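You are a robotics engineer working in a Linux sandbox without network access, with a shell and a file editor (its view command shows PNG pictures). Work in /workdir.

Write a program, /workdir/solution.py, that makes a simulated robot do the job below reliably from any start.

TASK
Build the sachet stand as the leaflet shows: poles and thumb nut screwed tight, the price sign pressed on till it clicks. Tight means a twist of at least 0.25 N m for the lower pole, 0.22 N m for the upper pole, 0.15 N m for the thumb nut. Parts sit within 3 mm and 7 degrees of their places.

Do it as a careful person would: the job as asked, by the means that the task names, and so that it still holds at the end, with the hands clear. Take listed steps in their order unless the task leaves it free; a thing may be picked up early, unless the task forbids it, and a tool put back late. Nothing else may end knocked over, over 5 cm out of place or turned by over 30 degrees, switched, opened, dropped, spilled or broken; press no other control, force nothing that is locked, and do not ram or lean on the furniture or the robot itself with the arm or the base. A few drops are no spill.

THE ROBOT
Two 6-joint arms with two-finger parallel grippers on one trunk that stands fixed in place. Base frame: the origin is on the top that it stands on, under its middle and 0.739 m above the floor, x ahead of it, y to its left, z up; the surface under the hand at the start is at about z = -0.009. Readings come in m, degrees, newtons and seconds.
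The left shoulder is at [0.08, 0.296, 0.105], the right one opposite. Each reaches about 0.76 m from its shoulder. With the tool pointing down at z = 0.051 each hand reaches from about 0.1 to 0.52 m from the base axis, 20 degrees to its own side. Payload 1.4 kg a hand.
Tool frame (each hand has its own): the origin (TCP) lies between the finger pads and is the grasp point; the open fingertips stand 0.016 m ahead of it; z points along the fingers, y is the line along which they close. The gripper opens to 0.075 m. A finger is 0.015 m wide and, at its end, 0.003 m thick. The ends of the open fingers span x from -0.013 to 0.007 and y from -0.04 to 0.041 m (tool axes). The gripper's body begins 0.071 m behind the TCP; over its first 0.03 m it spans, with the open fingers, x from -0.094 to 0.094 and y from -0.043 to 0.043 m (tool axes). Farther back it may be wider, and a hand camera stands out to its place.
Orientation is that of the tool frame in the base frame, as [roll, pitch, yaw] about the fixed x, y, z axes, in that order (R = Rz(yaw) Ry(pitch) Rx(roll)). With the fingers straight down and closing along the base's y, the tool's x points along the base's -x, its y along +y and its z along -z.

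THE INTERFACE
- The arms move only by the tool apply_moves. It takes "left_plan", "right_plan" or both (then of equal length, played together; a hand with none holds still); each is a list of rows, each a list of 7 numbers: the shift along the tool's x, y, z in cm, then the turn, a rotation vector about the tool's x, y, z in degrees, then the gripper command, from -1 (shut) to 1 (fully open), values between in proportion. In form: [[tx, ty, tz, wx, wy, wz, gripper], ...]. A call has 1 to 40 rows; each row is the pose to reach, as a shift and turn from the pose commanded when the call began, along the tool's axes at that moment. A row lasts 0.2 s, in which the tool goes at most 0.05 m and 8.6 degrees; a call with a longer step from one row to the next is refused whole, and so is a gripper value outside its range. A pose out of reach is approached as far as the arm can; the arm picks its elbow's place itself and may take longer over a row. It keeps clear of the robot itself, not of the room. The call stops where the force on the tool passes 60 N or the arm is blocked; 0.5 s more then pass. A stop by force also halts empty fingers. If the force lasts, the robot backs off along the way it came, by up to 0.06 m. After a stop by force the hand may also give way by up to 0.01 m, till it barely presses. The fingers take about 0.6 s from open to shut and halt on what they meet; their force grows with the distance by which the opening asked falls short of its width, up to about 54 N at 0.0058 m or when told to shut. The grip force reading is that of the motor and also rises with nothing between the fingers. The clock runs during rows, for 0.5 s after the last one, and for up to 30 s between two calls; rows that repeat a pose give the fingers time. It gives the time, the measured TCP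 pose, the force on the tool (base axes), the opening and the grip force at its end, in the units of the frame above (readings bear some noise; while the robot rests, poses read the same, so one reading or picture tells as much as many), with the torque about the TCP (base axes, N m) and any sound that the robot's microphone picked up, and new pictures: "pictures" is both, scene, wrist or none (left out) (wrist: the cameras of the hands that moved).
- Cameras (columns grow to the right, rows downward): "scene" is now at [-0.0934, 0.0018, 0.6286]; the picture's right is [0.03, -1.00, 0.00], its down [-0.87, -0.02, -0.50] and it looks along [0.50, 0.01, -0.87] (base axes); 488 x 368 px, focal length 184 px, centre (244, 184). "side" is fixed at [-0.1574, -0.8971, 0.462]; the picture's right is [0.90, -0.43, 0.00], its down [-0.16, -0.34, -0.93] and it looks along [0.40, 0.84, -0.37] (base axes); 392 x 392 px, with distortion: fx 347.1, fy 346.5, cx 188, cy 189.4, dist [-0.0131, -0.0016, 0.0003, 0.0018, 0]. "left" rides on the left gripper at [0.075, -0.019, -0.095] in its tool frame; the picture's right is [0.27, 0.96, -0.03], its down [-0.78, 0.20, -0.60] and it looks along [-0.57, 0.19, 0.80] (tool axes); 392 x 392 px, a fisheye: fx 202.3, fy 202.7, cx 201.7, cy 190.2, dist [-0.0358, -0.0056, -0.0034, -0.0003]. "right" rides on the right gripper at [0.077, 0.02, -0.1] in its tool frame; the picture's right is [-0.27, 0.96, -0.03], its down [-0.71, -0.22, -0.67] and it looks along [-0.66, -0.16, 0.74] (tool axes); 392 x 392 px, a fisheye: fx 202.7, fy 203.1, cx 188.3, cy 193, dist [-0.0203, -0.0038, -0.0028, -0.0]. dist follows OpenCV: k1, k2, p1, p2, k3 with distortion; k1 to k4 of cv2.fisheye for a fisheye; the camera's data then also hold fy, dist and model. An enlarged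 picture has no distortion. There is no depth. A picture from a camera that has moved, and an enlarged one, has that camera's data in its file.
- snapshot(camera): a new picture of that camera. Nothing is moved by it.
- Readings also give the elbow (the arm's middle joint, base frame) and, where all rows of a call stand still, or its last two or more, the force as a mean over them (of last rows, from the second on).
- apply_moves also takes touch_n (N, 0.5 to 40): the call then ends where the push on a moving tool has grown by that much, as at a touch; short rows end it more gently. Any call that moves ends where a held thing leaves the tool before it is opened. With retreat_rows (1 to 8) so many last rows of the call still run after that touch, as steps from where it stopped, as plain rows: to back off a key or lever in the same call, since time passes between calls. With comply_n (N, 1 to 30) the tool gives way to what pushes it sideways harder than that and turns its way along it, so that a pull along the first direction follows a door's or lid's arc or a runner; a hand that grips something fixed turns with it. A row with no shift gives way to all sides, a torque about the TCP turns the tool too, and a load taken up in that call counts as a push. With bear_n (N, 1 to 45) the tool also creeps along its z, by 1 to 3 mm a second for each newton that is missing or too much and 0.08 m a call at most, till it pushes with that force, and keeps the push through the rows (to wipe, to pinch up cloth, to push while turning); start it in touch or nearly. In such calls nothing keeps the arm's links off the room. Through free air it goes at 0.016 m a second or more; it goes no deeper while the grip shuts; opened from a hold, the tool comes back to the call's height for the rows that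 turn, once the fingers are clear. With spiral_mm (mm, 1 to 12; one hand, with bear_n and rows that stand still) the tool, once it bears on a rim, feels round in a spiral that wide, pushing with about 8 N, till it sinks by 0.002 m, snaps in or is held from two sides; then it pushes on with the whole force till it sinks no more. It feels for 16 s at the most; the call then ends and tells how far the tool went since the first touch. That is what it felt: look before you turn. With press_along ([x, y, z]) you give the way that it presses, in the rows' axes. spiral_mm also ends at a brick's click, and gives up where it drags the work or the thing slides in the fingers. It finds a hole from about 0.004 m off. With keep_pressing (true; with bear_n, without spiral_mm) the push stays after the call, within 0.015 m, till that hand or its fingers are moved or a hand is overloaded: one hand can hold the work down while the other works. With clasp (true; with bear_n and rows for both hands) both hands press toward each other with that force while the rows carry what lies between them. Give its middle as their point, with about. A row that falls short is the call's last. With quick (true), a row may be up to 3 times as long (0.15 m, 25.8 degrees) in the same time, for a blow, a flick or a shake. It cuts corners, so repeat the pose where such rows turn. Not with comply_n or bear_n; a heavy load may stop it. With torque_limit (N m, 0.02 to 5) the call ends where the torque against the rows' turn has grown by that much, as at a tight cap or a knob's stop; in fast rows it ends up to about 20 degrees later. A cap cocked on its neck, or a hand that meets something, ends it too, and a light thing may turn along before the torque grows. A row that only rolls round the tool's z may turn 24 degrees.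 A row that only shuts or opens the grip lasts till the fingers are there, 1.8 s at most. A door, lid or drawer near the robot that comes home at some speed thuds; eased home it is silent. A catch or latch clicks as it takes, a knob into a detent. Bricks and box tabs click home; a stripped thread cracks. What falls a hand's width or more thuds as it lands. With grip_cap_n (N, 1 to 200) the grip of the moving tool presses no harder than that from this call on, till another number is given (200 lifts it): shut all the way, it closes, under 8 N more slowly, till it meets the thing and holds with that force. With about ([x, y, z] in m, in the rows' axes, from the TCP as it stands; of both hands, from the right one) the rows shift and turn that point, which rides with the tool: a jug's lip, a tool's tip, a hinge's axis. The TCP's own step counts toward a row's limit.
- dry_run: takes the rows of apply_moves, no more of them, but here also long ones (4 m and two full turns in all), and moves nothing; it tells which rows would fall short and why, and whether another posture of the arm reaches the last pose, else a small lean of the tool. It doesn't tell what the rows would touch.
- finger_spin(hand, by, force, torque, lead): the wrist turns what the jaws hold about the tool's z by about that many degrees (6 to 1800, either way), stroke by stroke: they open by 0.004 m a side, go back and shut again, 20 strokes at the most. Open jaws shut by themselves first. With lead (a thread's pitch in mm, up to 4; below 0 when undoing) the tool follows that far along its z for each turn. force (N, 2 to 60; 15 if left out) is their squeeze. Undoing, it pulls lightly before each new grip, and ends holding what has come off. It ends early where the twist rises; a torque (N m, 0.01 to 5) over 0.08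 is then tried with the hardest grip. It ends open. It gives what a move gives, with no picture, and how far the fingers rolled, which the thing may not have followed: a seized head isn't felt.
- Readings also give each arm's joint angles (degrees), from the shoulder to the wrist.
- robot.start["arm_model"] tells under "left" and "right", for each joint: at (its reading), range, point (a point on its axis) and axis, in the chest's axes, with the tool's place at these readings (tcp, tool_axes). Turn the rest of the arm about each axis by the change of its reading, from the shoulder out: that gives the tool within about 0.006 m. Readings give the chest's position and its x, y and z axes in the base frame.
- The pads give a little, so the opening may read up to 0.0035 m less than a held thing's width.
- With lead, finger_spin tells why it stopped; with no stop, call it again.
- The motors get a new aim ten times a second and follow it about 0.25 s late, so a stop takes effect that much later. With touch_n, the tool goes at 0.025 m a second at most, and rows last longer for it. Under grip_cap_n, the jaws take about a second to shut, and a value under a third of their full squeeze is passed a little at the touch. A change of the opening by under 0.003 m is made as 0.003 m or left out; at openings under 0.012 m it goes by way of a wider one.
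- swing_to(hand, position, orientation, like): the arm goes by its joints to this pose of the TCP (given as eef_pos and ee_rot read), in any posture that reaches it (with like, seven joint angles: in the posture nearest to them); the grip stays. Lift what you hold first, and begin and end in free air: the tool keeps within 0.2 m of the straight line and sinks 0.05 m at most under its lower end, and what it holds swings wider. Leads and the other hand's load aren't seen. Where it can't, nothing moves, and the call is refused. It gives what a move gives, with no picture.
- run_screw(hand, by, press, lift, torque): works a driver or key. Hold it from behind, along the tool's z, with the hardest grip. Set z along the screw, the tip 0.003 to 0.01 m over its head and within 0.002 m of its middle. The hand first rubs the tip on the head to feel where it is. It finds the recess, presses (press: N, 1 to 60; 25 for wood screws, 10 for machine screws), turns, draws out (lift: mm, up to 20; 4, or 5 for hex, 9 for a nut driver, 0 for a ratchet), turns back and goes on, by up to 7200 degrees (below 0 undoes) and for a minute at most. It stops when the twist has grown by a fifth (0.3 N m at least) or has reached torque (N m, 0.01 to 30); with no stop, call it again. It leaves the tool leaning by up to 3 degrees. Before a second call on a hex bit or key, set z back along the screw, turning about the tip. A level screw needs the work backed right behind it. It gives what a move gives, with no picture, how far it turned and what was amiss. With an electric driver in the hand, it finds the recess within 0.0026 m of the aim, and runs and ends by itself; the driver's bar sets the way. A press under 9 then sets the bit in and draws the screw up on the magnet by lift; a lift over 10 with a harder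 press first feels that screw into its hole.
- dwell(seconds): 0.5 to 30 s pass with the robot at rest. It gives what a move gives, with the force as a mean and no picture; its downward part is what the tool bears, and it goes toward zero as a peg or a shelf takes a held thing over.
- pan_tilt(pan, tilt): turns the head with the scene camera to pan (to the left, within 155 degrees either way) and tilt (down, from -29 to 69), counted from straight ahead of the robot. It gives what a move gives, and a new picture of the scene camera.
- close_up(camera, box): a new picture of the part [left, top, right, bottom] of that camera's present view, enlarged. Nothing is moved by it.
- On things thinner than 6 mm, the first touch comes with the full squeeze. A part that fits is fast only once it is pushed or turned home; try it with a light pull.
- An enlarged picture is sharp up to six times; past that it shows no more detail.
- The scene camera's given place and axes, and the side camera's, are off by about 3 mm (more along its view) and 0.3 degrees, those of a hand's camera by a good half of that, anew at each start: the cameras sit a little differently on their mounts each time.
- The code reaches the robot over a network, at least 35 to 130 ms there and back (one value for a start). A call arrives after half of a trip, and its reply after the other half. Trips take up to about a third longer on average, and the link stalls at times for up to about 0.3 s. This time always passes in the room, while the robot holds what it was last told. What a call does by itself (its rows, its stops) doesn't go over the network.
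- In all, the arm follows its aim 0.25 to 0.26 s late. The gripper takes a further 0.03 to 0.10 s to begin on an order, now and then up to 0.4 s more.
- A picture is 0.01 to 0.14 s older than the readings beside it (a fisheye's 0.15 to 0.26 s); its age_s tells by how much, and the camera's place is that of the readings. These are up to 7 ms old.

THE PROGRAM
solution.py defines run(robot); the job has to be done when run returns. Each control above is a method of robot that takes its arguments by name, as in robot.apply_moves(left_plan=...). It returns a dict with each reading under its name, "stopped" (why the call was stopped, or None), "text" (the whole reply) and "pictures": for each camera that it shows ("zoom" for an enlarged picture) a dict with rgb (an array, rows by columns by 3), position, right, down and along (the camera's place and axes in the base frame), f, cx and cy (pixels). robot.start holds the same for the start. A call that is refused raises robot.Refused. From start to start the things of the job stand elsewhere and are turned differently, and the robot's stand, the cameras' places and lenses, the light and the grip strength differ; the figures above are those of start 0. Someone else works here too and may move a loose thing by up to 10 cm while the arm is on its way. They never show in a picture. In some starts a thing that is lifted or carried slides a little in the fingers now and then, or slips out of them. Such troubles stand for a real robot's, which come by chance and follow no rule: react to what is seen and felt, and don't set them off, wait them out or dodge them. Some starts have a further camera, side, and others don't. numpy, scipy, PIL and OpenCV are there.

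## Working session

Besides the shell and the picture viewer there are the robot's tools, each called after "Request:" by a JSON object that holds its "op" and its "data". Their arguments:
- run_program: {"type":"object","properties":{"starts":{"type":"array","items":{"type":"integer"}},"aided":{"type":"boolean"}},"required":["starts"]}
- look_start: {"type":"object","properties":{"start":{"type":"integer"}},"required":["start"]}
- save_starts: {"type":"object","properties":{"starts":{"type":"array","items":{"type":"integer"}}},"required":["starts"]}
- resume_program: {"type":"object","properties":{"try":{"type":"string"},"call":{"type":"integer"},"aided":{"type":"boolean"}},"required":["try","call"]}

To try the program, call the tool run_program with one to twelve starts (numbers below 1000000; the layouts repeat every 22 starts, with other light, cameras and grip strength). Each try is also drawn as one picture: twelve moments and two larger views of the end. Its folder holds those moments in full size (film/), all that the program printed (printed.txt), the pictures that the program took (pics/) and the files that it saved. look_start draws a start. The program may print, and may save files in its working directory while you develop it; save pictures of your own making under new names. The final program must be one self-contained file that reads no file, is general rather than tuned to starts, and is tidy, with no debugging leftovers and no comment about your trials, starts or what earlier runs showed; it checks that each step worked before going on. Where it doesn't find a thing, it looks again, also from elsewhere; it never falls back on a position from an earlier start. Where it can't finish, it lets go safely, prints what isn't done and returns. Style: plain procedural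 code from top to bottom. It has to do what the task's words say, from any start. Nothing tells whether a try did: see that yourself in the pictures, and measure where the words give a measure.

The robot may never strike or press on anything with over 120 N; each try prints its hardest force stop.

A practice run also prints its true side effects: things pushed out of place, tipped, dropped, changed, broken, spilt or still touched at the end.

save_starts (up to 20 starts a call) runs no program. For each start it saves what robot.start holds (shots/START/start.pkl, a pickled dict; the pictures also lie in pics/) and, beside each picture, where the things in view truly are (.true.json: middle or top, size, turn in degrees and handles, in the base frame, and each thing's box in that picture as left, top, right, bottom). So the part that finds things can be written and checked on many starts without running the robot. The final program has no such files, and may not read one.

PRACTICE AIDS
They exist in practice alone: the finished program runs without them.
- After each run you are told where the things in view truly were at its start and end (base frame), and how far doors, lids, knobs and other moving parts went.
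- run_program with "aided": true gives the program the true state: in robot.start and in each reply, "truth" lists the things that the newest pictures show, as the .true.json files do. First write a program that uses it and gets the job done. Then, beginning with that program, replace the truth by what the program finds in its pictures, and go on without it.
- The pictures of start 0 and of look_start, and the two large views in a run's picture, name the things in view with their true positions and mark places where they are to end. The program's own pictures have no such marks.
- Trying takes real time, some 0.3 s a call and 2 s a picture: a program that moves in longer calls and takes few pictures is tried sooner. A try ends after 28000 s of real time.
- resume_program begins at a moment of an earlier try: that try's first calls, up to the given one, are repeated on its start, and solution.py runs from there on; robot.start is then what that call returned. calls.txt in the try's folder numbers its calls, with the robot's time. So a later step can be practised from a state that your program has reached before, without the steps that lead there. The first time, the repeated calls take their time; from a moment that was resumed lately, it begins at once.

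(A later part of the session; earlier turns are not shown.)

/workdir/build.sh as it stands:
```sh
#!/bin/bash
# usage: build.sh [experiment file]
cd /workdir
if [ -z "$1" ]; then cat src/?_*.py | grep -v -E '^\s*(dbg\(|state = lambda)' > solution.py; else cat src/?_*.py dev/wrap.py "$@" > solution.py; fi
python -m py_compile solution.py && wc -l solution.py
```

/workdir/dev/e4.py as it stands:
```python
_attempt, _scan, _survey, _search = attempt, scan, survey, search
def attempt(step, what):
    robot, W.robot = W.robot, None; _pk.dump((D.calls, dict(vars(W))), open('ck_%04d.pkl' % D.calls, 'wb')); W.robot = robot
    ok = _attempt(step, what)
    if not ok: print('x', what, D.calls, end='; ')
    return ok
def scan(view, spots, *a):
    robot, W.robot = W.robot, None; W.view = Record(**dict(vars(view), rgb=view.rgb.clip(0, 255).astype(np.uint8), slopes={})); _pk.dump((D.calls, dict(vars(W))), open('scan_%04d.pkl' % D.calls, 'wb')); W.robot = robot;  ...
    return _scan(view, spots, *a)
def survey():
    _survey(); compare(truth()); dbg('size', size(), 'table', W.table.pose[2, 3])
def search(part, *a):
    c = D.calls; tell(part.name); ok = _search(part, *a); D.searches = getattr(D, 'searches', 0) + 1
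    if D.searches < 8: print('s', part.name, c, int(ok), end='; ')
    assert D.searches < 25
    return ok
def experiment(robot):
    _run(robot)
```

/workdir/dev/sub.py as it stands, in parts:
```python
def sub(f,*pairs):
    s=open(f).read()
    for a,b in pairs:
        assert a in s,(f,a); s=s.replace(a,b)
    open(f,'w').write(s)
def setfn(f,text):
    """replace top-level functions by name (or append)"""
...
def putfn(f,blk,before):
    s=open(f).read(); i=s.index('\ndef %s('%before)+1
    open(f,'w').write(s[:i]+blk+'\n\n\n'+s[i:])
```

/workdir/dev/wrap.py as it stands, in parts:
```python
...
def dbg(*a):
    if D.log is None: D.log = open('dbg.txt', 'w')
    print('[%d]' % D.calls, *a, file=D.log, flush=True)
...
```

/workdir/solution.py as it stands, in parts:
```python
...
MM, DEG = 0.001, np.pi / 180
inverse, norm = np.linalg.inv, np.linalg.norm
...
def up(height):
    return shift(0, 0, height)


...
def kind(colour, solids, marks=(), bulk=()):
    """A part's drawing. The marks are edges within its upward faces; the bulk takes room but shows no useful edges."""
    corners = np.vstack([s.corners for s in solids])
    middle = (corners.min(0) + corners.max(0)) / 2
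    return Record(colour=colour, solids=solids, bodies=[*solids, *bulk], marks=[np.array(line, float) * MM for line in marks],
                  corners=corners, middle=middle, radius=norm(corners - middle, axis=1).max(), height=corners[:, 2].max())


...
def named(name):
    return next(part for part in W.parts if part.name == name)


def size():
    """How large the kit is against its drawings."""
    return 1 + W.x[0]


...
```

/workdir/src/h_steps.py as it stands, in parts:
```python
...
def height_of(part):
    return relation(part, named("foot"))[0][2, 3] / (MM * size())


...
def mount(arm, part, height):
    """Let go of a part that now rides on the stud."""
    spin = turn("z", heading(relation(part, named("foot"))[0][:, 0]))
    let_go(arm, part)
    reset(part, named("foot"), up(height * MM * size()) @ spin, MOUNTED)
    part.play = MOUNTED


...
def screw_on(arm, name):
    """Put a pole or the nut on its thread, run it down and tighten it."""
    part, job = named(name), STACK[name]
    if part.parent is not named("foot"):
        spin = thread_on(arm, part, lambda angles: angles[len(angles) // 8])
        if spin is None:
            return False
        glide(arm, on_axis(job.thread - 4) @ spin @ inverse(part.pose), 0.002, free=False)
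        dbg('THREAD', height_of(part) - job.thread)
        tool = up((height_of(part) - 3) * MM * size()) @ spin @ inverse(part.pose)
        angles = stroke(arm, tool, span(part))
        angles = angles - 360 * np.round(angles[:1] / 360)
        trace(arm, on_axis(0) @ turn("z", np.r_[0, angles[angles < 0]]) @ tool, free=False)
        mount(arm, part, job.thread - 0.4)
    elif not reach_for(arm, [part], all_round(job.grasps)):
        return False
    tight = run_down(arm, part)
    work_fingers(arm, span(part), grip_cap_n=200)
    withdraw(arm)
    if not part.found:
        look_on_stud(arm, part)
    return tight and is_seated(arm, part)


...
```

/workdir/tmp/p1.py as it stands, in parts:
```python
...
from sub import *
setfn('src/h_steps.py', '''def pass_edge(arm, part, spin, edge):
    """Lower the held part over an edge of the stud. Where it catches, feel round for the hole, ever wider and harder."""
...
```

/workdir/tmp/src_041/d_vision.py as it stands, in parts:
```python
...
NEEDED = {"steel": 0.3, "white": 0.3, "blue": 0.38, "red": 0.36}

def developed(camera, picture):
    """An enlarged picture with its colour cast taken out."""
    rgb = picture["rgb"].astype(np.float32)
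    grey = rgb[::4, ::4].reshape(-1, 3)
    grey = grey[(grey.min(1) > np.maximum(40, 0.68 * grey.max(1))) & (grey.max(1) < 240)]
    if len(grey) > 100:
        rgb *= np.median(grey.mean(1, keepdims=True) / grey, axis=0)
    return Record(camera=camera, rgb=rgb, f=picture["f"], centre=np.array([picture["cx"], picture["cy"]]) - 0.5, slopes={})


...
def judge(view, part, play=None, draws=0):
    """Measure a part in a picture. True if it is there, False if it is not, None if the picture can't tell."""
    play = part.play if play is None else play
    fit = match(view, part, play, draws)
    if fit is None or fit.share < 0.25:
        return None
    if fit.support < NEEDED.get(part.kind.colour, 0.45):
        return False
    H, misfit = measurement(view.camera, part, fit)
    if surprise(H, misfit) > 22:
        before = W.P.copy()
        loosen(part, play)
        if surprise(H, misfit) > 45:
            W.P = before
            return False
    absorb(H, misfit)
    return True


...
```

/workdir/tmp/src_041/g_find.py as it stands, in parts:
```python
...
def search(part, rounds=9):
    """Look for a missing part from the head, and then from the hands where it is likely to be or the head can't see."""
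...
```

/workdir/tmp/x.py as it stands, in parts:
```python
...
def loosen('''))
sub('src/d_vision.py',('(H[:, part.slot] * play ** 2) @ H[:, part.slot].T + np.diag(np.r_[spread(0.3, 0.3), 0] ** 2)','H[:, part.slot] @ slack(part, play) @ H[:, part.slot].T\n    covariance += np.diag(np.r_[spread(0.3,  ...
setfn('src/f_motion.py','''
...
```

View /workdir/tmp/m.png

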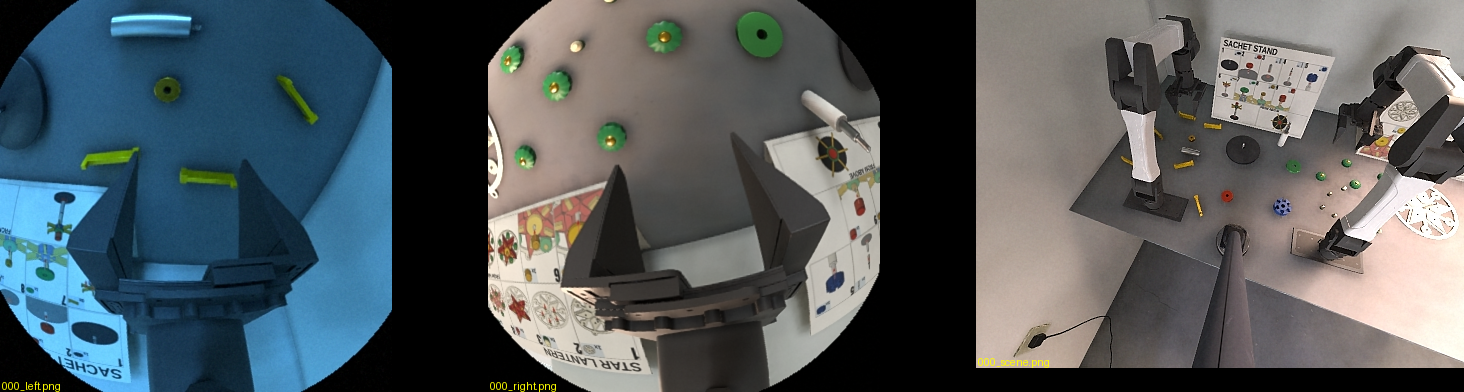

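```bash
cd /workdir && ./dv 043_start155 968 1140 'TWIST|TIGHT|STEP|HEIGHT|stopped|fit (left|right) nut|SEARCH|PLAN|OPTION.*True' 130 | head -40; sed -n '/^def lose/,$p' src/g_find.py | head -150
```

```text
[979] fit right nut sup .41 sh .69 sur 13 mm [7.3 4.4 5.4] deg [-.8 -.8 1.5]
[979] fit right nut sup .44 sh .56 sur 22 mm [3.2 7.1 7.5] deg [-10.7 -16.8 25.4]
[979] fit right nut sup .41 sh .79 sur 6 mm [-.1 -.2 .7] deg [1.9 2.2 -3.1]
[979] fit right nut sup .39 sh 1.00 sur 5 mm [-.5 -.7 1.6] deg [-1.2 -2.6 4.2]
[979] fit right nut sup .61 sh 1.00 sur 33 mm [9.6 1.1 1.8] deg [10. 15.1 -21.8]
[979] fit right nut sup .44 sh .74 sur 12 mm [5.4 .8 3.5] deg [5.7 8.4 -12.]
[979] fit right nut sup .48 sh 1.00 sur 14 mm [2.9 2.6 4.9] deg [-2.8 -5. 7.8]
[979] fit right nut sup .53 sh 1.00 sur 11 mm [1.6 1.8 4.] deg [-3.1 -5.4 8.5]
[979] fit right nut sup .40 sh 1.00 sur 13 mm [.7 -2.6 1.] deg [-6.6 -11. 16.5]
[979] fit right nut sup .41 sh 1.00 sur 9 mm [-2.1 1.3 2.] deg [-6.8 -11.2 16.8]
[979] fit right nut sup .39 sh 1.00 sur 14 mm [4.7 1.1 3.3] deg [8.2 12.3 -17.7]
[979] fit right nut sup .28 sh 1.00 sur 2 mm [1.6 -.7 -1.1] deg [1.8 2.1 -3.1]
[989] fit left nut sup .35 sh .41 sur 5 mm [4.6 -1. 2.2] deg [-.3 -.2 .3]
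[989] fit left nut sup .30 sh .71 sur 6 mm [-6.6 -3.1 3.4] deg [-4. -5.4 .6]
[989] fit left nut sup .36 sh .59 sur 1 mm [1.1 -.5 -0.] deg [.2 .2 0.]
[989] fit left nut sup .27 sh .66 sur 19 mm [-5.3 -3. -8.] deg [-8.3 -10.7 .8]
[989] fit left nut sup .37 sh 1.00 sur 17 mm [5.1 -5.1 3.6] deg [-12.1 -13.8 1.7]
[989] fit left nut sup .39 sh 1.00 sur 37 mm [-3.9 -5.1 .2] deg [-22.8 -27.7 2.9]
[989] fit left nut sup .31 sh .66 sur 6 mm [-.2 -3.7 -.6] deg [9.5 11. -1.9]
[989] fit left nut sup .15 sh .78 sur 2 mm [-2.6 -1.1 4.4] deg [-6.9 -7.4 .8]
[989] fit left nut sup .42 sh .20 sur 21 mm [7.1 8. 8.9] deg [7.5 10.5 -1.5]
[989] fit left nut sup .36 sh .64 sur 4 mm [-3.9 -2.5 4.] deg [1.3 1.4 -.2]
[989] fit left nut sup .29 sh .71 sur 10 mm [9. -9.5 -2.3] deg [-1. -1.5 .3]
[989] fit left nut sup .32 sh .65 sur 19 mm [10.5 5.3 5.5] deg [7.9 10.1 -1.2]
[1007] OPTION nut .19 [.24 .09 .04] 10 [-1. 0. 0.] True False
[1018] OPTION nut .19 [.24 .09 .04] 10 [-1. 0. 0.] True False
[1021] fit right nut sup .41 sh 1.00 sur 1 mm [.7 .5 .6] deg [1. -2.3 .9]
[1021] fit right nut sup .39 sh 1.00 sur 3 mm [-1.4 1.1 1.1] deg [5.2 -10.5 4.2]
[1021] fit right nut sup .50 sh 1.00 sur 13 mm [-7.2 -3.4 1.4] deg [-6.9 16.1 -6.1]
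[1021] fit right nut sup .41 sh 1.00 sur 11 mm [-3. -1.7 1.5] deg [-8.8 20.6 -7.8]
[1021] fit right nut sup .39 sh 1.00 sur 3 mm [-.3 -1.1 1.6] deg [-5.8 13.8 -5.1]
[1021] fit right nut sup .50 sh 1.00 sur 7 mm [-2.2 1.7 2.1] deg [4.7 -9.3 3.7]
[1021] fit right nut sup .34 sh 1.00 sur 5 mm [.7 .1 .1] deg [-2.4 5.4 -2.]
[1021] fit right nut sup .36 sh 1.00 sur 5 mm [-3.1 3. 3.] deg [2.4 -4.2 1.6]
[1021] fit right nut sup .50 sh 1.00 sur 3 mm [-0. -.1 .2] deg [-.3 .6 -.2]
[1021] OPTION nut .5 [.57 -.12 .01] 139 [-1. 0. 0.] False True
[1032] PLAN nut none None 0
[1032] PLAN nut none None 1
[1032] PLAN nut none None 2
[1032] PLAN nut none None 3
def lose(part):
    """The part is no longer where it was thought to be."""
    attach(part, W.table, spread(0, 0))
    part.found, part.lost, part.play = False, True, LYING
    return False


def refute(part):
    """The part has turned out not to lie where it was seen."""
    part.refuted.append(place_of(part, relation(part, W.table)[0]))
    return lose(part)


def times_refuted(pose, name):
    """How often a closer look has found no such part in this place."""
    return sum(norm(place_of(part, pose) - place) < 0.025 for part in W.parts if part.name == name for place in part.refuted)


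def shows_marks(fit):
    return fit is not None and fit.edges.mark.any() and fit.weight[fit.edges.mark].mean() > 0.25


def lodged(view, part, pose, overlap=3 * MM):
    """The pose, moved along the line of sight till it rests on the table or a known part, and its distance from those."""
    middle, corners = place_of(part, pose), carry(scaled(pose), part.kind.corners)
    ray = relation(view.camera, W.table)[0][:3, 3] - middle
    steps = (np.arange(20 if part.lost else 1) * 2 * MM - corners[:, 2].min())[:, None] * ray / ray[2]
    others = [(relation(other, W.table)[0], body, size()) for other in W.parts if other.found for body in other.kind.bodies]
    room = distance_to(others, np.r_[corners, (corners + middle) / 2, [middle]] + steps[:, None]).min(1)
    first = np.argmax(room > np.r_[-overlap, np.full(len(room) - 1, -1 * MM)])
    return shift(*steps[first]) @ pose, room[first]


def is_coloured(view, fit):
    inside = ((fit.edges.pixels + fit.edges.pixels.mean(0)) / 2).astype(int)
    return max(np.median(tint(view.rgb[None, inside[:, 1], inside[:, 0]], colour)) for colour in PAINTS) > 0.35


def merit(fit):
    return fit.support * fit.share ** 0.3 if fit and fit.share > 0.45 else 0


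def runs_on(view, pose):
    """How plainly the sides of a supposed pole go on beyond its ends, as the edges of larger things do."""
    beyond = [outline(view, KINDS["lower pole"], pose @ up(z), [], 60) for z in (-0.08, 0.08)]
    return max([0] + [best_shift(view, edges, np.eye(2))[1] - 0.3 for edges in beyond if len(edges.points) > 20])


def refined(view, part, pose):
    """A guess fitted to the picture. A part that has got lost and now touches another may lean on it."""
    eye, pose = relation(view.camera, W.table)[0], lodged(view, part, pose)[0]
    reset(part, W.table, pose, FRESH)
    fit = match(view, part, spread((2, 2, 0), (0, 0, 15)), 10) if part.name == "hub" else match(view, part, LYING, 2)
    if not merit(fit) or part.kind.colour not in HUES and is_coloured(view, fit):
        return Record(name=part.name, score=0, pose=pose, awry=False)
    spin = turn("z", heading((eye @ fit.pose @ inverse(pose))[:, 0]))
    pose, room = lodged(view, part, shift(*place_of(part, eye @ fit.pose)) @ spin @ shift(*-place_of(part, pose)) @ pose)
    awry = part.lost and room < 1.5 * MM
    if part.lost and room < 0.012:
        reset(part, W.table, pose, FRESH)
        aslant = match(view, part, 1.5 * AWRY, 40)
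        if merit(aslant) > merit(fit) + 0.05:
            tilted, room = lodged(view, part, eye @ aslant.pose, 8 * MM)
            if room < 4 * MM:
                fit, pose, awry = aslant, tilted, True
    score, upright = merit(fit) + 0.03 * pose[2, 2] + 0.05 * (part.name == "upper pole") - 0.05 * awry, pose[2, 2] > 0.7
    dbg('MARK', part.name, round(score, 2), pose[:3, 3], fit.edges.mark.any() and round(fit.weight[fit.edges.mark].mean(), 2), round(fit.weight[~fit.edges.mark].mean(), 2))
    if upright and part.name == "sign":
        pose = pose @ tipped(part, 180 * shows_marks(match(view, Record(**dict(vars(part), pose=pose, kind=SIGN_BASE)), LYING)))
    elif upright and part.name == "hub" and not shows_marks(fit):
        score, pose = fit.weight[~fit.edges.mark].mean() - 0.25, pose @ tipped(part, 180)
    elif upright and part.name == "collar" and not shows_marks(fit):
        score -= 0.3
    elif part.name == "lower pole":
        score -= runs_on(view, fit.pose)
    return Record(name=part.name, score=score, pose=pose, awry=awry)


def with_stud(view, foot, score, pose):
    """A guess at the foot's plate, checked against its stud as long as that is bare."""
    pose = pose @ turn("z", heading(foot.pose[:, 0]))
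    if not any(part.parent is foot for part in W.parts):
        reset(foot, W.table, pose, LYING)
        score = (score + merit(match(view, foot, LYING))) / 2
    return Record(name=foot.name, score=score, pose=pose, awry=False)


def sightings(view, part, spots):
    """The best of the guesses that differ from each other, each with its score and its pose on the table."""
    tried, ranked = [], sorted(guesses(view, part, spots), key=lambda guess: -guess[0])
    places = np.array([place_of(part, pose) for _, pose in ranked])
    for score, pose in itertools.compress(ranked, is_open(view, part, places) if ranked else ()):
        alike = [other for other in tried if norm(place_of(part, other) - place_of(part, pose)) < 0.02]
        if score > 0.2 and len(alike) < 6 and all(norm(gap(other, pose)[3:]) > 20 * DEG for other in alike):
            tried.append(pose)
            yield with_stud(view, part, score, pose) if part.name == "foot" else refined(view, part, pose)
            if len(tried) == (48 if part.name == "hook" else 12):
                return


def missing():
    return [part for part in W.parts if not part.found and part.parent is W.table]


def adopt(view, part, option):
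    """Take a sighting for the part, if the picture bears it out. Only a plain one counts as sure without a closer look."""
    reset(part, W.table, option.pose, AWRY if option.awry else FRESH)
    part.awry, part.play = option.awry, AWRY if option.awry else LYING
    part.found = any(other.parent is part for other in W.parts) or judge(view, part) is not False
    part.sure = option.pose[2, 2] > 0.99 and (part.kind.colour not in HUES or view.camera is W.scene and not part.lost)
    if part.found:
        W.clutter = [(T, body) for T, body in W.clutter if norm((T[:3, 3] - place_of(part, part.pose))[:2]) > body.half[0]]
    return part.found


def scan(view, spots, lenience=0.0):
    """Look for all missing parts at the spots. Returns which of them the picture shows, and the doubtful sightings."""
    pixels, doubtful = pixels_of(view, carry(relation(W.table, view.camera)[0], spots)), []
    for colours in HUES, ("white", "steel"), ("steel",):
        shown = ((pixels > 0) & (pixels < view.rgb.shape[1::-1])).all(1) & ~hidden(view.camera, spots + [0, 0, 0.02])
        sought = {part.name: part for part in missing() if part.kind.colour in colours}
        options = [option for part in sought.values() for option in sightings(view, part, spots[shown])]
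        for option in options:
            afield = max(0, W.border - option.pose[1, 3], 0.02 - option.pose[0, 3])
            option.score -= 0.08 * times_refuted(option.pose, option.name) + 1.5 * afield
        for option in sorted(options, key=lambda option: -option.score):
            part = next((part for part in missing() if part.name == option.name), None)
            if part and is_open(view, part, place_of(part, option.pose)[None])[0]:
                if option.score < SURE.get(part.kind.colour, 0.6) - lenience or not adopt(view, part, option):
                    doubtful.append((option.score, place_of(part, option.pose)))
                dbg('OPTION', part.name, round(option.score, 2), option.pose[:3, 3], round(heading(option.pose[:, 0])), option.pose[2, :3], option.awry, part.found)
    return shown, doubtful


def peek(spots, interest, axis=(0, 0, 0)):
    """A picture from a hand, placed to show as many interesting spots as can be and to look square across the axis."""
    def worth(good, eyes):
        rays = eyes[..., :3, 3] - interest @ spots / interest.sum()
        return good @ interest / (1 + norm(rays, axis=-1) + (rays @ axis / 0.1) ** 2)

    options = []
    for arm in W.arms:
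        for q, good in itertools.islice(zip(*viewpoints(arm, spots, worth, 0.17)), 20):
            eye = link_poses(arm.base.pose, q)[5] @ arm.camera.pose
            options.append((worth(good & ~hidden(arm.camera, spots + [0, 0, 0.01], eye), eye), arm, q, spots[good]))
    for _, arm, q, places in sorted(options, key=lambda option: -option[0]):
        if len(places) and travel(arm, q):
            return close_up(arm.camera, carry(relation(W.table, arm.camera)[0], places), 0.02)
    return None
```

```bash
cd /workdir && python3 - <<'EOF'
import glob,re,numpy as np
rows=[]
for d in sorted(glob.glob('runs/03[2346]_start*')+glob.glob('runs/041_start*')):
    t=open(d+'/dbg.txt').read()
    m=re.search(r'STEP cover True.*?THREAD.*?TWIST 6(.*)',t,re.S)
    if not m: continue
    for c,s,sh,su,mm in re.findall(r'fit (\w+) nut sup (\S+) sh (\S+) sur (\S+) mm \[(.*?)\]',m.group(1)):
        if float(sh)>=.25: rows.append((c=='scene',float(s),float(su),*np.array(mm.split(),float)))
R=np.array(rows); np.set_printoptions(precision=1,suppress=True)
for sc in 0,1:
  for lo,hi in (0,.2),(.2,.25),(.25,.3),(.3,.35),(.35,.4),(.4,.45),(.45,.55),(.55,1):
    k=R[(R[:,0]==sc)&(R[:,1]>=lo)&(R[:,1]<hi)]
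    if len(k): print(sc,lo,len(k),'sur',np.percentile(k[:,2],[50,95]),k[:,3:].mean(0),k[:,3:].std(0))
EOF
```

```text
0 0 13 sur [ 2.  17.4] [ 1.4 -0.7 -0.2] [3.  2.1 3. ]
0 0.2 27 sur [ 5.  18.4] [ 1.  -0.4 -0.4] [2.5 2.  3.4]
0 0.25 65 sur [ 5.  24.2] [-0.4  0.1  0.4] [2.6 2.8 2.4]
0 0.3 85 sur [ 6.  25.4] [-0.5 -0.7  0.8] [3.1 2.4 3. ]
0 0.35 115 sur [ 5. 20.] [-0.2 -0.3  0.4] [2.1 2.6 2.1]
0 0.4 153 sur [ 6.  23.8] [-0.5 -1.   0.4] [2.4 3.  2.9]
0 0.45 198 sur [ 6.  18.3] [-0.1 -0.4  0.5] [2.2 2.  2. ]
0 0.55 96 sur [ 8. 44.] [1.  1.  1.5] [4.2 4.6 3.3]
1 0 51 sur [ 2. 20.] [-0.5  0.6 -0.2] [2.1 3.  2. ]
1 0.2 50 sur [ 4.  24.5] [-0.7 -0.   0.2] [3.3 2.4 1.7]
1 0.25 49 sur [ 2.  25.6] [-1.4  0.3 -0.3] [3.3 2.3 1.8]
1 0.3 119 sur [ 5.  22.5] [-0.4  0.1 -0.4] [4.2 2.3 2. ]
1 0.35 100 sur [ 3. 18.] [0.3 0.  0.5] [3.2 1.7 1.4]
1 0.4 120 sur [ 4. 17.] [ 0.4  0.1 -0.6] [2.7 1.5 1.7]
1 0.45 127 sur [ 5. 33.] [ 2.1 -0.3  0.3] [3.9 2.1 1.8]
1 0.55 41 sur [ 3. 29.] [-0.6  0.5 -0.2] [3.3 1.9 1.6]
```

```bash
cd /workdir && python3 - <<'EOF'
import glob,re,numpy as np
rows=[]
for d in sorted(glob.glob('runs/03[2346]_start*')+glob.glob('runs/041_start*')):
    t=open(d+'/dbg.txt').read()
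    if 'STEP nut True' not in t: continue
    t=t[t.rindex('TWIST 6 '):]
    for c,s,sh,su,mm in re.findall(r'fit (\w+) nut sup (\S+) sh (\S+) sur (\S+) mm \[(.*?)\]',t):
        if float(sh)>=.25: rows.append((c=='scene',float(s),float(su),*np.array(mm.split(),float)))
R=np.array(rows); np.set_printoptions(precision=1,suppress=True)
for sc in 0,1:
  for lo,hi in (0,.2),(.2,.25),(.25,.3),(.3,.35),(.35,.4),(.4,.45),(.45,.55),(.55,1):
    k=R[(R[:,0]==sc)&(R[:,1]>=lo)&(R[:,1]<hi)]
    if len(k): print(sc,lo,len(k),'sur',np.percentile(k[:,2],[50,95]),k[:,3:].mean(0),k[:,3:].std(0))
EOF
sed -n '/^def peek/,$p' src/g_find.py | tail -n +17
```

```text
0 0.2 4 sur [2.5 9.8] [-0.2  0.1  0.9] [0.3 0.1 1.1]
0 0.25 26 sur [ 5. 15.] [-0.1  0.2  0.5] [0.4 0.7 0.8]
0 0.3 56 sur [ 6.  15.5] [-0.3 -0.2  0.6] [0.4 0.6 0.8]
0 0.35 70 sur [ 4.5 14.5] [-0.1 -0.3  0.5] [0.5 0.4 0.7]
0 0.4 105 sur [ 6.  15.8] [-0.  -0.3  0.7] [0.5 0.5 0.7]
0 0.45 145 sur [ 6. 13.] [-0.1 -0.2  0.5] [0.4 0.3 0.5]
0 0.55 40 sur [ 5.5 14.1] [-0.1 -0.2  0.8] [0.4 0.3 0.7]
1 0 2 sur [3. 3.] [1.1 0.2 0.4] [0.1 0.2 0.5]
1 0.2 1 sur [4. 4.] [ 0.9 -0.9  1.6] [0. 0. 0.]
1 0.25 3 sur [2. 2.] [ 0.3 -0.3  0. ] [0.2 0.1 0.2]
1 0.3 6 sur [2.  3.5] [ 0.1 -0.   0. ] [0.2 0.2 0.3]
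1 0.35 13 sur [1.  3.4] [ 0.1 -0.1  0.1] [0.2 0.3 0.5]
1 0.4 30 sur [3. 7.] [ 0.1 -0.   0.2] [0.4 0.5 0.8]
1 0.45 55 sur [2. 6.] [ 0.  -0.1  0.1] [0.3 0.3 0.6]
1 0.55 33 sur [3. 5.] [-0.2 -0.1  0.2] [0.3 0.3 0.6]

def stud_length(view, pose):
    """How many mm of something narrow stand out beyond the end of a pole's body that has this pose in the camera's axes."""
    side = np.cross(pose[:3, 2], pose[:3, 3])
    axis = carry(scaled(pose), np.outer(np.arange(74, 92, 0.5), [0, 0, MM]))
    points = axis[:, None] + np.outer(np.arange(-11, 11.1, 0.5), side / norm(side) * MM)
    pixels = pixels_of(view, points.reshape(-1, 3)).reshape(len(axis), -1, 2).astype(np.float32)
    texture = norm(cv2.remap(slopes(view, "grey", 2), pixels / 2, None, cv2.INTER_LINEAR), axis=2) + 0.002
    return np.log(texture[:, 13:-13].mean(1) / texture[:, np.r_[:9, -9:0]].mean(1) / 1.5).clip(0, 0.5).sum()


def turn_round(view, part):
    """Swap the two ends of the lower pole in the estimate."""
    length = (74 + 10 * abs(part.pose[2, 2])) * MM * size()
    reset(part, W.table, part.pose @ up(length) @ turn("y", 180), np.maximum(part.play, FRESH / 2))
    judge(view, part, draws=6)


def confirm_pole(view, part):
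    """Whether a near picture bears out a supposed pole. It also tells at which end the stud is."""
    fit, flip = match(view, part, 2 * FRESH, 12), up(74 * MM * size()) @ turn("y", 180)
    lead = fit and stud_length(view, fit.pose) - stud_length(view, fit.pose @ flip)
    dbg('STUD', lead)
    if not fit or fit.support + 0.025 * min(abs(lead), 6) < 0.55 - 0.07 * times_refuted(part.pose, part.name):
        return False
    loosen(part, 2 * FRESH)
    absorb(*measurement(view.camera, part, fit))
    if part.name == "lower pole" and lead < 0:
        turn_round(view, part)
    return True


def confirm_stud(camera, part):
    """Check from close by that the lower pole's near end looks more like the stud than its other end; else swap them."""
    view = close_up(camera, carry(scaled(relation(part, camera)[0]), part.kind.corners), 8 * MM)
    fit = view and match(view, part, part.play)
    if not fit or not fit.edges.mark.any():
        return True
    stud = fit.weight[norm(carry(inverse(fit.pose), fit.edges.points)[:, :2], axis=1) < 6 * MM]
    dbg('STUD near', len(stud), stud.mean())
    if len(stud) < 8 or stud.mean() > W.other_end:
        return True
    W.other_end = stud.mean()
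    turn_round(view, part)
    return False


def examine(part):
    """Make sure from near by how a part lies: on which of its faces, and a pole which way round. False if it isn't there."""
    before = Record(pose=part.pose, awry=part.awry)
    spot = place_of(part, part.pose) * [1, 1, 0]
    view = peek(spot + ring(part.kind.radius + 0.01, 0.01, 8)[1:], np.ones(8), part.pose[:3, 2] * part.name.endswith("pole"))
    if view and part.name.endswith("pole"):
        if not confirm_pole(view, part):
            return refute(part)
    elif view:
        part.found = False
        scan(view, spot[None], 0.1)
        if not part.found:
            reset(part, W.table, before.pose, FRESH)
    part.found = part.sure = True
    return True


def table_spots():
    spots = PLAN[::12, ::12].reshape(-1, 3)
    reach = np.min([norm(spots - arm.nominal[:3, 3], axis=1) for arm in W.arms], axis=0)
    room = distance_to([(T, body, 1) for T, body in W.scenery] + MAST, spots + [0, 0, 0.01])
    return spots[(reach < 0.64) & (spots[:, 1] > -0.62) & (room > 0)]


def search(part, rounds=9):
    """Look for a missing part from the head, and then from the hands where it is likely to be or the head can't see."""
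    dbg('SEARCH', part.name)
    spots = table_spots()
    prior = 1 + 4 * (norm((spots - where(part)[:3, 3])[:, :2], axis=1) < 0.13)
    interest = prior.astype(float)
    for count in range(rounds):
        if count < 2:
            for arm in W.arms:
                travel(arm, lookout(arm, count), 1)
        view = panorama()
        shown, doubtful = scan(view, spots, 0.02 * count)
        map_clutter(view)
        if part.found:
            return True
        interest = np.minimum(interest, np.where(shown, 0.05, 99) * prior)
        if count == 1:
            for score, place in doubtful:
                interest[norm(spots - place, axis=1).argmin()] += 60 * score ** 2
        view = count and peek(spots, interest)
        if view:
            interest[scan(view, spots, 0.02 * count)[0]] *= 0.02
    return part.found


def survey():
    """Raise the arms, find the room and the parts, and learn the arms' errors."""
    for arm in W.arms:
        stops = [arm.q, arm.q - [0, 20, 0, 0, 0, 0], lookout(arm, 0)]
        follow(arm, np.vstack([between(arm, a, b, 0.03, 5) for a, b in zip(stops, stops[1:])]))
    W.head.pose = lens_pose(order("pan_tilt", pan=3, tilt=60)["pictures"]["scene"])
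    view = panorama()
    map_room(view)
    scan(view, table_spots())
    map_clutter(view)
    for arm in W.arms:
        relax(arm)
    for arm in W.arms:
        calibrate(arm, 4)
        park(arm)
    map_room(view)
    for part in W.parts:
        if not part.found:
            search(part)
```

```bash
cd /workdir && sed -n 8,25p src/g_find.py && cat > tmp/p2.py <<'EOF'
import sys; sys.path.insert(0,'dev')
from sub import *
setfn('src/d_vision.py', '''def developed(camera, picture):
    """An enlarged picture without the colour casts of its camera and of the light. A clipped channel counts as the brightest."""
    rgb = picture["rgb"] * balance(camera.lens["rgb"], 0.1)
    rgb *= balance(rgb, 0.68)
    rgb += (rgb.max(2, keepdims=True) - rgb) * np.clip(picture["rgb"] / np.float32(12) - 20, 0, 1)
    return Record(camera=camera, rgb=rgb, f=picture["f"], centre=np.array([picture["cx"], picture["cy"]]) - 0.5, slopes={})
''')
putfn('src/d_vision.py', '''def balance(rgb, least):
    """Gains that make the typical pixel grey, of those whose weakest channel has at least this share of the strongest."""
    grey = rgb[::4, ::4].reshape(-1, 3).astype(np.float32)
    grey = grey[(grey.min(1) > least * grey.max(1)) & (grey.mean(1) > 42) & (grey.max(1) < 240)]
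    return np.median(grey.mean(1, keepdims=True) / grey, axis=0) if len(grey) > 100 else np.ones(3, np.float32)''', 'developed')
sub('src/d_vision.py',
 ('''    if fit.support < NEEDED.get(part.kind.colour, 0.45):
''', '''    mirrors_cover = part.name == "nut" and part.parent is named("foot")
    if fit.support < (0.28 if mirrors_cover else NEEDED.get(part.kind.colour, 0.45)):
'''))
sub('src/h_steps.py',
 ('''        tool = up((height_of(part) - 3) * MM * size()) @ spin @ inverse(part.pose)
''', '''        touch = height_of(part)
        tool = up((touch - 3) * MM * size()) @ spin @ inverse(part.pose)
'''),
 ('mount(arm, part, job.thread - 0.4)', 'mount(arm, part, np.clip(touch + 0.3, job.thread - 3, job.thread - 0.4))'))
EOF
python3 tmp/p2.py; grep -n "^def named" src/*.py; ./build.sh && cat > tmp/t1.py <<'EOF'
import sys; sys.path.insert(0,'.')
import solution as S, numpy as np, glob, cv2
from PIL import Image
L=lambda f: np.asarray(Image.open(f).convert('RGB'))
d='runs/043_start156/pics/'
def dev(first,p): 
    v=S.developed(S.Record(lens=dict(rgb=first)),dict(rgb=p,f=1,cx=1,cy=1)); assert v.rgb.dtype==np.float32; return v.rgb.clip(0,255).astype(np.uint8)
ims=[]
for n in ('021','022','587'): ims.append(dev(L(d+'000_left.png'),L(d+n+'_zoom.png')))
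ims.append(dev(L(d+'000_left.png'),L(d+'000_left.png')))
for g in ((1,1,1),(.48,1.05,1.47),(1.4,1,.5)):
    c=lambda a:(a*np.array(g)).clip(0,255).astype(np.uint8)
    s=c(L(d+'000_scene.png')); ims.append(dev(s,s))
ims.append(dev(L(d+'000_right.png'),L(d+'000_right.png')))
ims=[cv2.resize(i,(360,320)) for i in ims]
Image.fromarray(np.vstack([np.hstack(ims[:4]),np.hstack(ims[4:])])).save('tmp/m.png')
EOF
ls runs/043_start156/pics | sed -n '9,12p;$p'; python3 tmp/t1.py
```

```text
SIGN_BASE = kind("red", KINDS["sign"].solids, [ring(4, 33)])
SURE = {"steel": 0.5, "white": 0.5, "blue": 0.48}
FRESH, AWRY = spread((3, 3, 0.2), (0.1, 0.1, 8)), spread(4, (10, 10, 8))


def panorama():
    """The head's view of the table, joined from enlarged pictures."""
    height, width = W.scene.lens["rgb"].shape[:2]
    boxes = [np.array([x, y, x + 0.25, y + 0.25]) * [width, height, width, height]
             for x in (0.02, 0.257, 0.494, 0.73) for y in (0.29, 0.53)]
    tiles = [W.robot.close_up(camera="scene", box=box.astype(int).tolist())["pictures"]["zoom"] for box in boxes]
    whole = dict(tiles[0], rgb=np.zeros((int(1.94 * height), int(3.8 * width), 3), np.uint8))
    for tile in tiles:
        k = whole["f"] / tile["f"]
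        fitting = np.array([[k, 0, whole["cx"] - k * tile["cx"]], [0, k, whole["cy"] - k * tile["cy"]]])
        cv2.warpAffine(tile["rgb"], fitting, whole["rgb"].shape[1::-1], whole["rgb"], borderMode=cv2.BORDER_TRANSPARENT)
    return developed(W.scene, whole)

src/c_estimate.py:34:def named(name):
2280 solution.py
004_scene.json
004_scene.png
005_zoom.json
005_zoom.png
997_scene.pngTraceback (most recent call last):
  File "/workdir/tmp/t1.py", line 9, in <module>
    for n in ('021','022','587'): ims.append(dev(L(d+'000_left.png'),L(d+n+'_zoom.png')))
                                                                     ~^^^^^^^^^^^^^^^^^
  File "/workdir/tmp/t1.py", line 4, in <lambda>
    L=lambda f: np.asarray(Image.open(f).convert('RGB'))
                           ~~~~~~~~~~^^^
    fp = builtins.open(filename, "rb")
FileNotFoundError: [Errno 2] No such file or directory: 'runs/043_start156/pics/022_zoom.png'
```

```bash
cd /workdir && diff -r src tmp/src_041; python3 - <<'EOF'
s=open('tmp/t1.py').read()
s=s.replace("for n in ('021','022','587'): ims.append(dev(L(d+'000_left.png'),L(d+n+'_zoom.png')))",
"""fs=[f for f in sorted(glob.glob(d+'???_zoom.png'))[:330] if (lambda m:m[2]>1.8*m[0])(np.median(L(f)[::8,::8].reshape(-1,3),0))]
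print(len(fs))
for f in (fs[1],fs[len(fs)//3],fs[-6]): ims.append(dev(L(d+'000_left.png'),L(f)))""")
open('tmp/t1.py','w').write(s)
EOF
python3 tmp/t1.py
```

```text
diff -r src/d_vision.py tmp/src_041/d_vision.py
8,14d7
< def balance(rgb, least):
<     """Gains that make the typical pixel grey, of those whose weakest channel has at least this share of the strongest."""
<     grey = rgb[::4, ::4].reshape(-1, 3).astype(np.float32)
<     grey = grey[(grey.min(1) > least * grey.max(1)) & (grey.mean(1) > 42) & (grey.max(1) < 240)]
<     return np.median(grey.mean(1, keepdims=True) / grey, axis=0) if len(grey) > 100 else np.ones(3, np.float32)
< 
< 
16,19c9,14
<     """An enlarged picture without the colour casts of its camera and of the light. A clipped channel counts as the brightest."""
<     rgb = picture["rgb"] * balance(camera.lens["rgb"], 0.1)
<     rgb *= balance(rgb, 0.68)
<     rgb += (rgb.max(2, keepdims=True) - rgb) * np.clip(picture["rgb"] / np.float32(12) - 20, 0, 1)
---
>     """An enlarged picture with its colour cast taken out."""
>     rgb = picture["rgb"].astype(np.float32)
>     grey = rgb[::4, ::4].reshape(-1, 3)
>     grey = grey[(grey.min(1) > np.maximum(40, 0.68 * grey.max(1))) & (grey.max(1) < 240)]
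>     if len(grey) > 100:
>         rgb *= np.median(grey.mean(1, keepdims=True) / grey, axis=0)
246,247c241
<     mirrors_cover = part.name == "nut" and part.parent is named("foot")
<     if fit.support < (0.28 if mirrors_cover else NEEDED.get(part.kind.colour, 0.45)):
---
>     if fit.support < NEEDED.get(part.kind.colour, 0.45):
diff -r src/h_steps.py tmp/src_041/h_steps.py
340,341c340
<         touch = height_of(part)
<         tool = up((touch - 3) * MM * size()) @ spin @ inverse(part.pose)
---
>         tool = up((height_of(part) - 3) * MM * size()) @ spin @ inverse(part.pose)
345c344
<         mount(arm, part, np.clip(touch + 0.3, job.thread - 3, job.thread - 0.4))
---
>         mount(arm, part, job.thread - 0.4)
98
```

View /workdir/tmp/m.png

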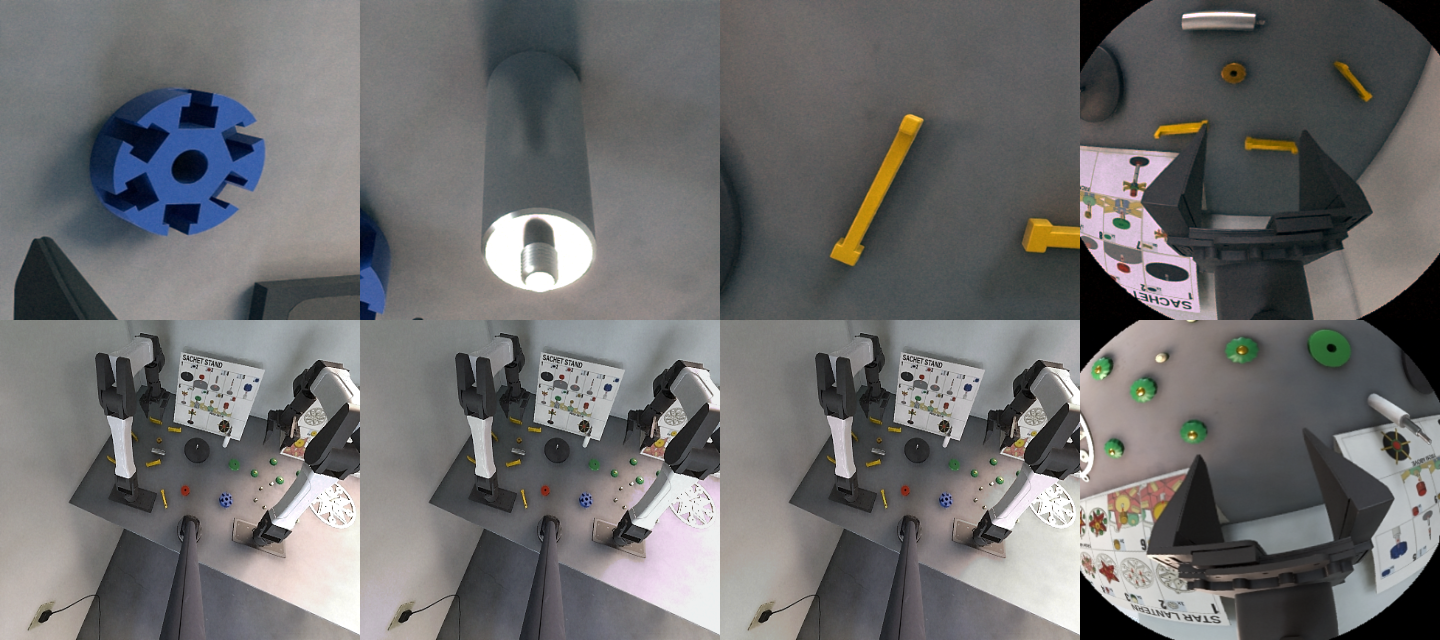

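```bash
cd /workdir && rm -rf tmp/src_044; cp -r src tmp/src_044; ./build.sh dev/e4.py
```

```text
2398 solution.py
```

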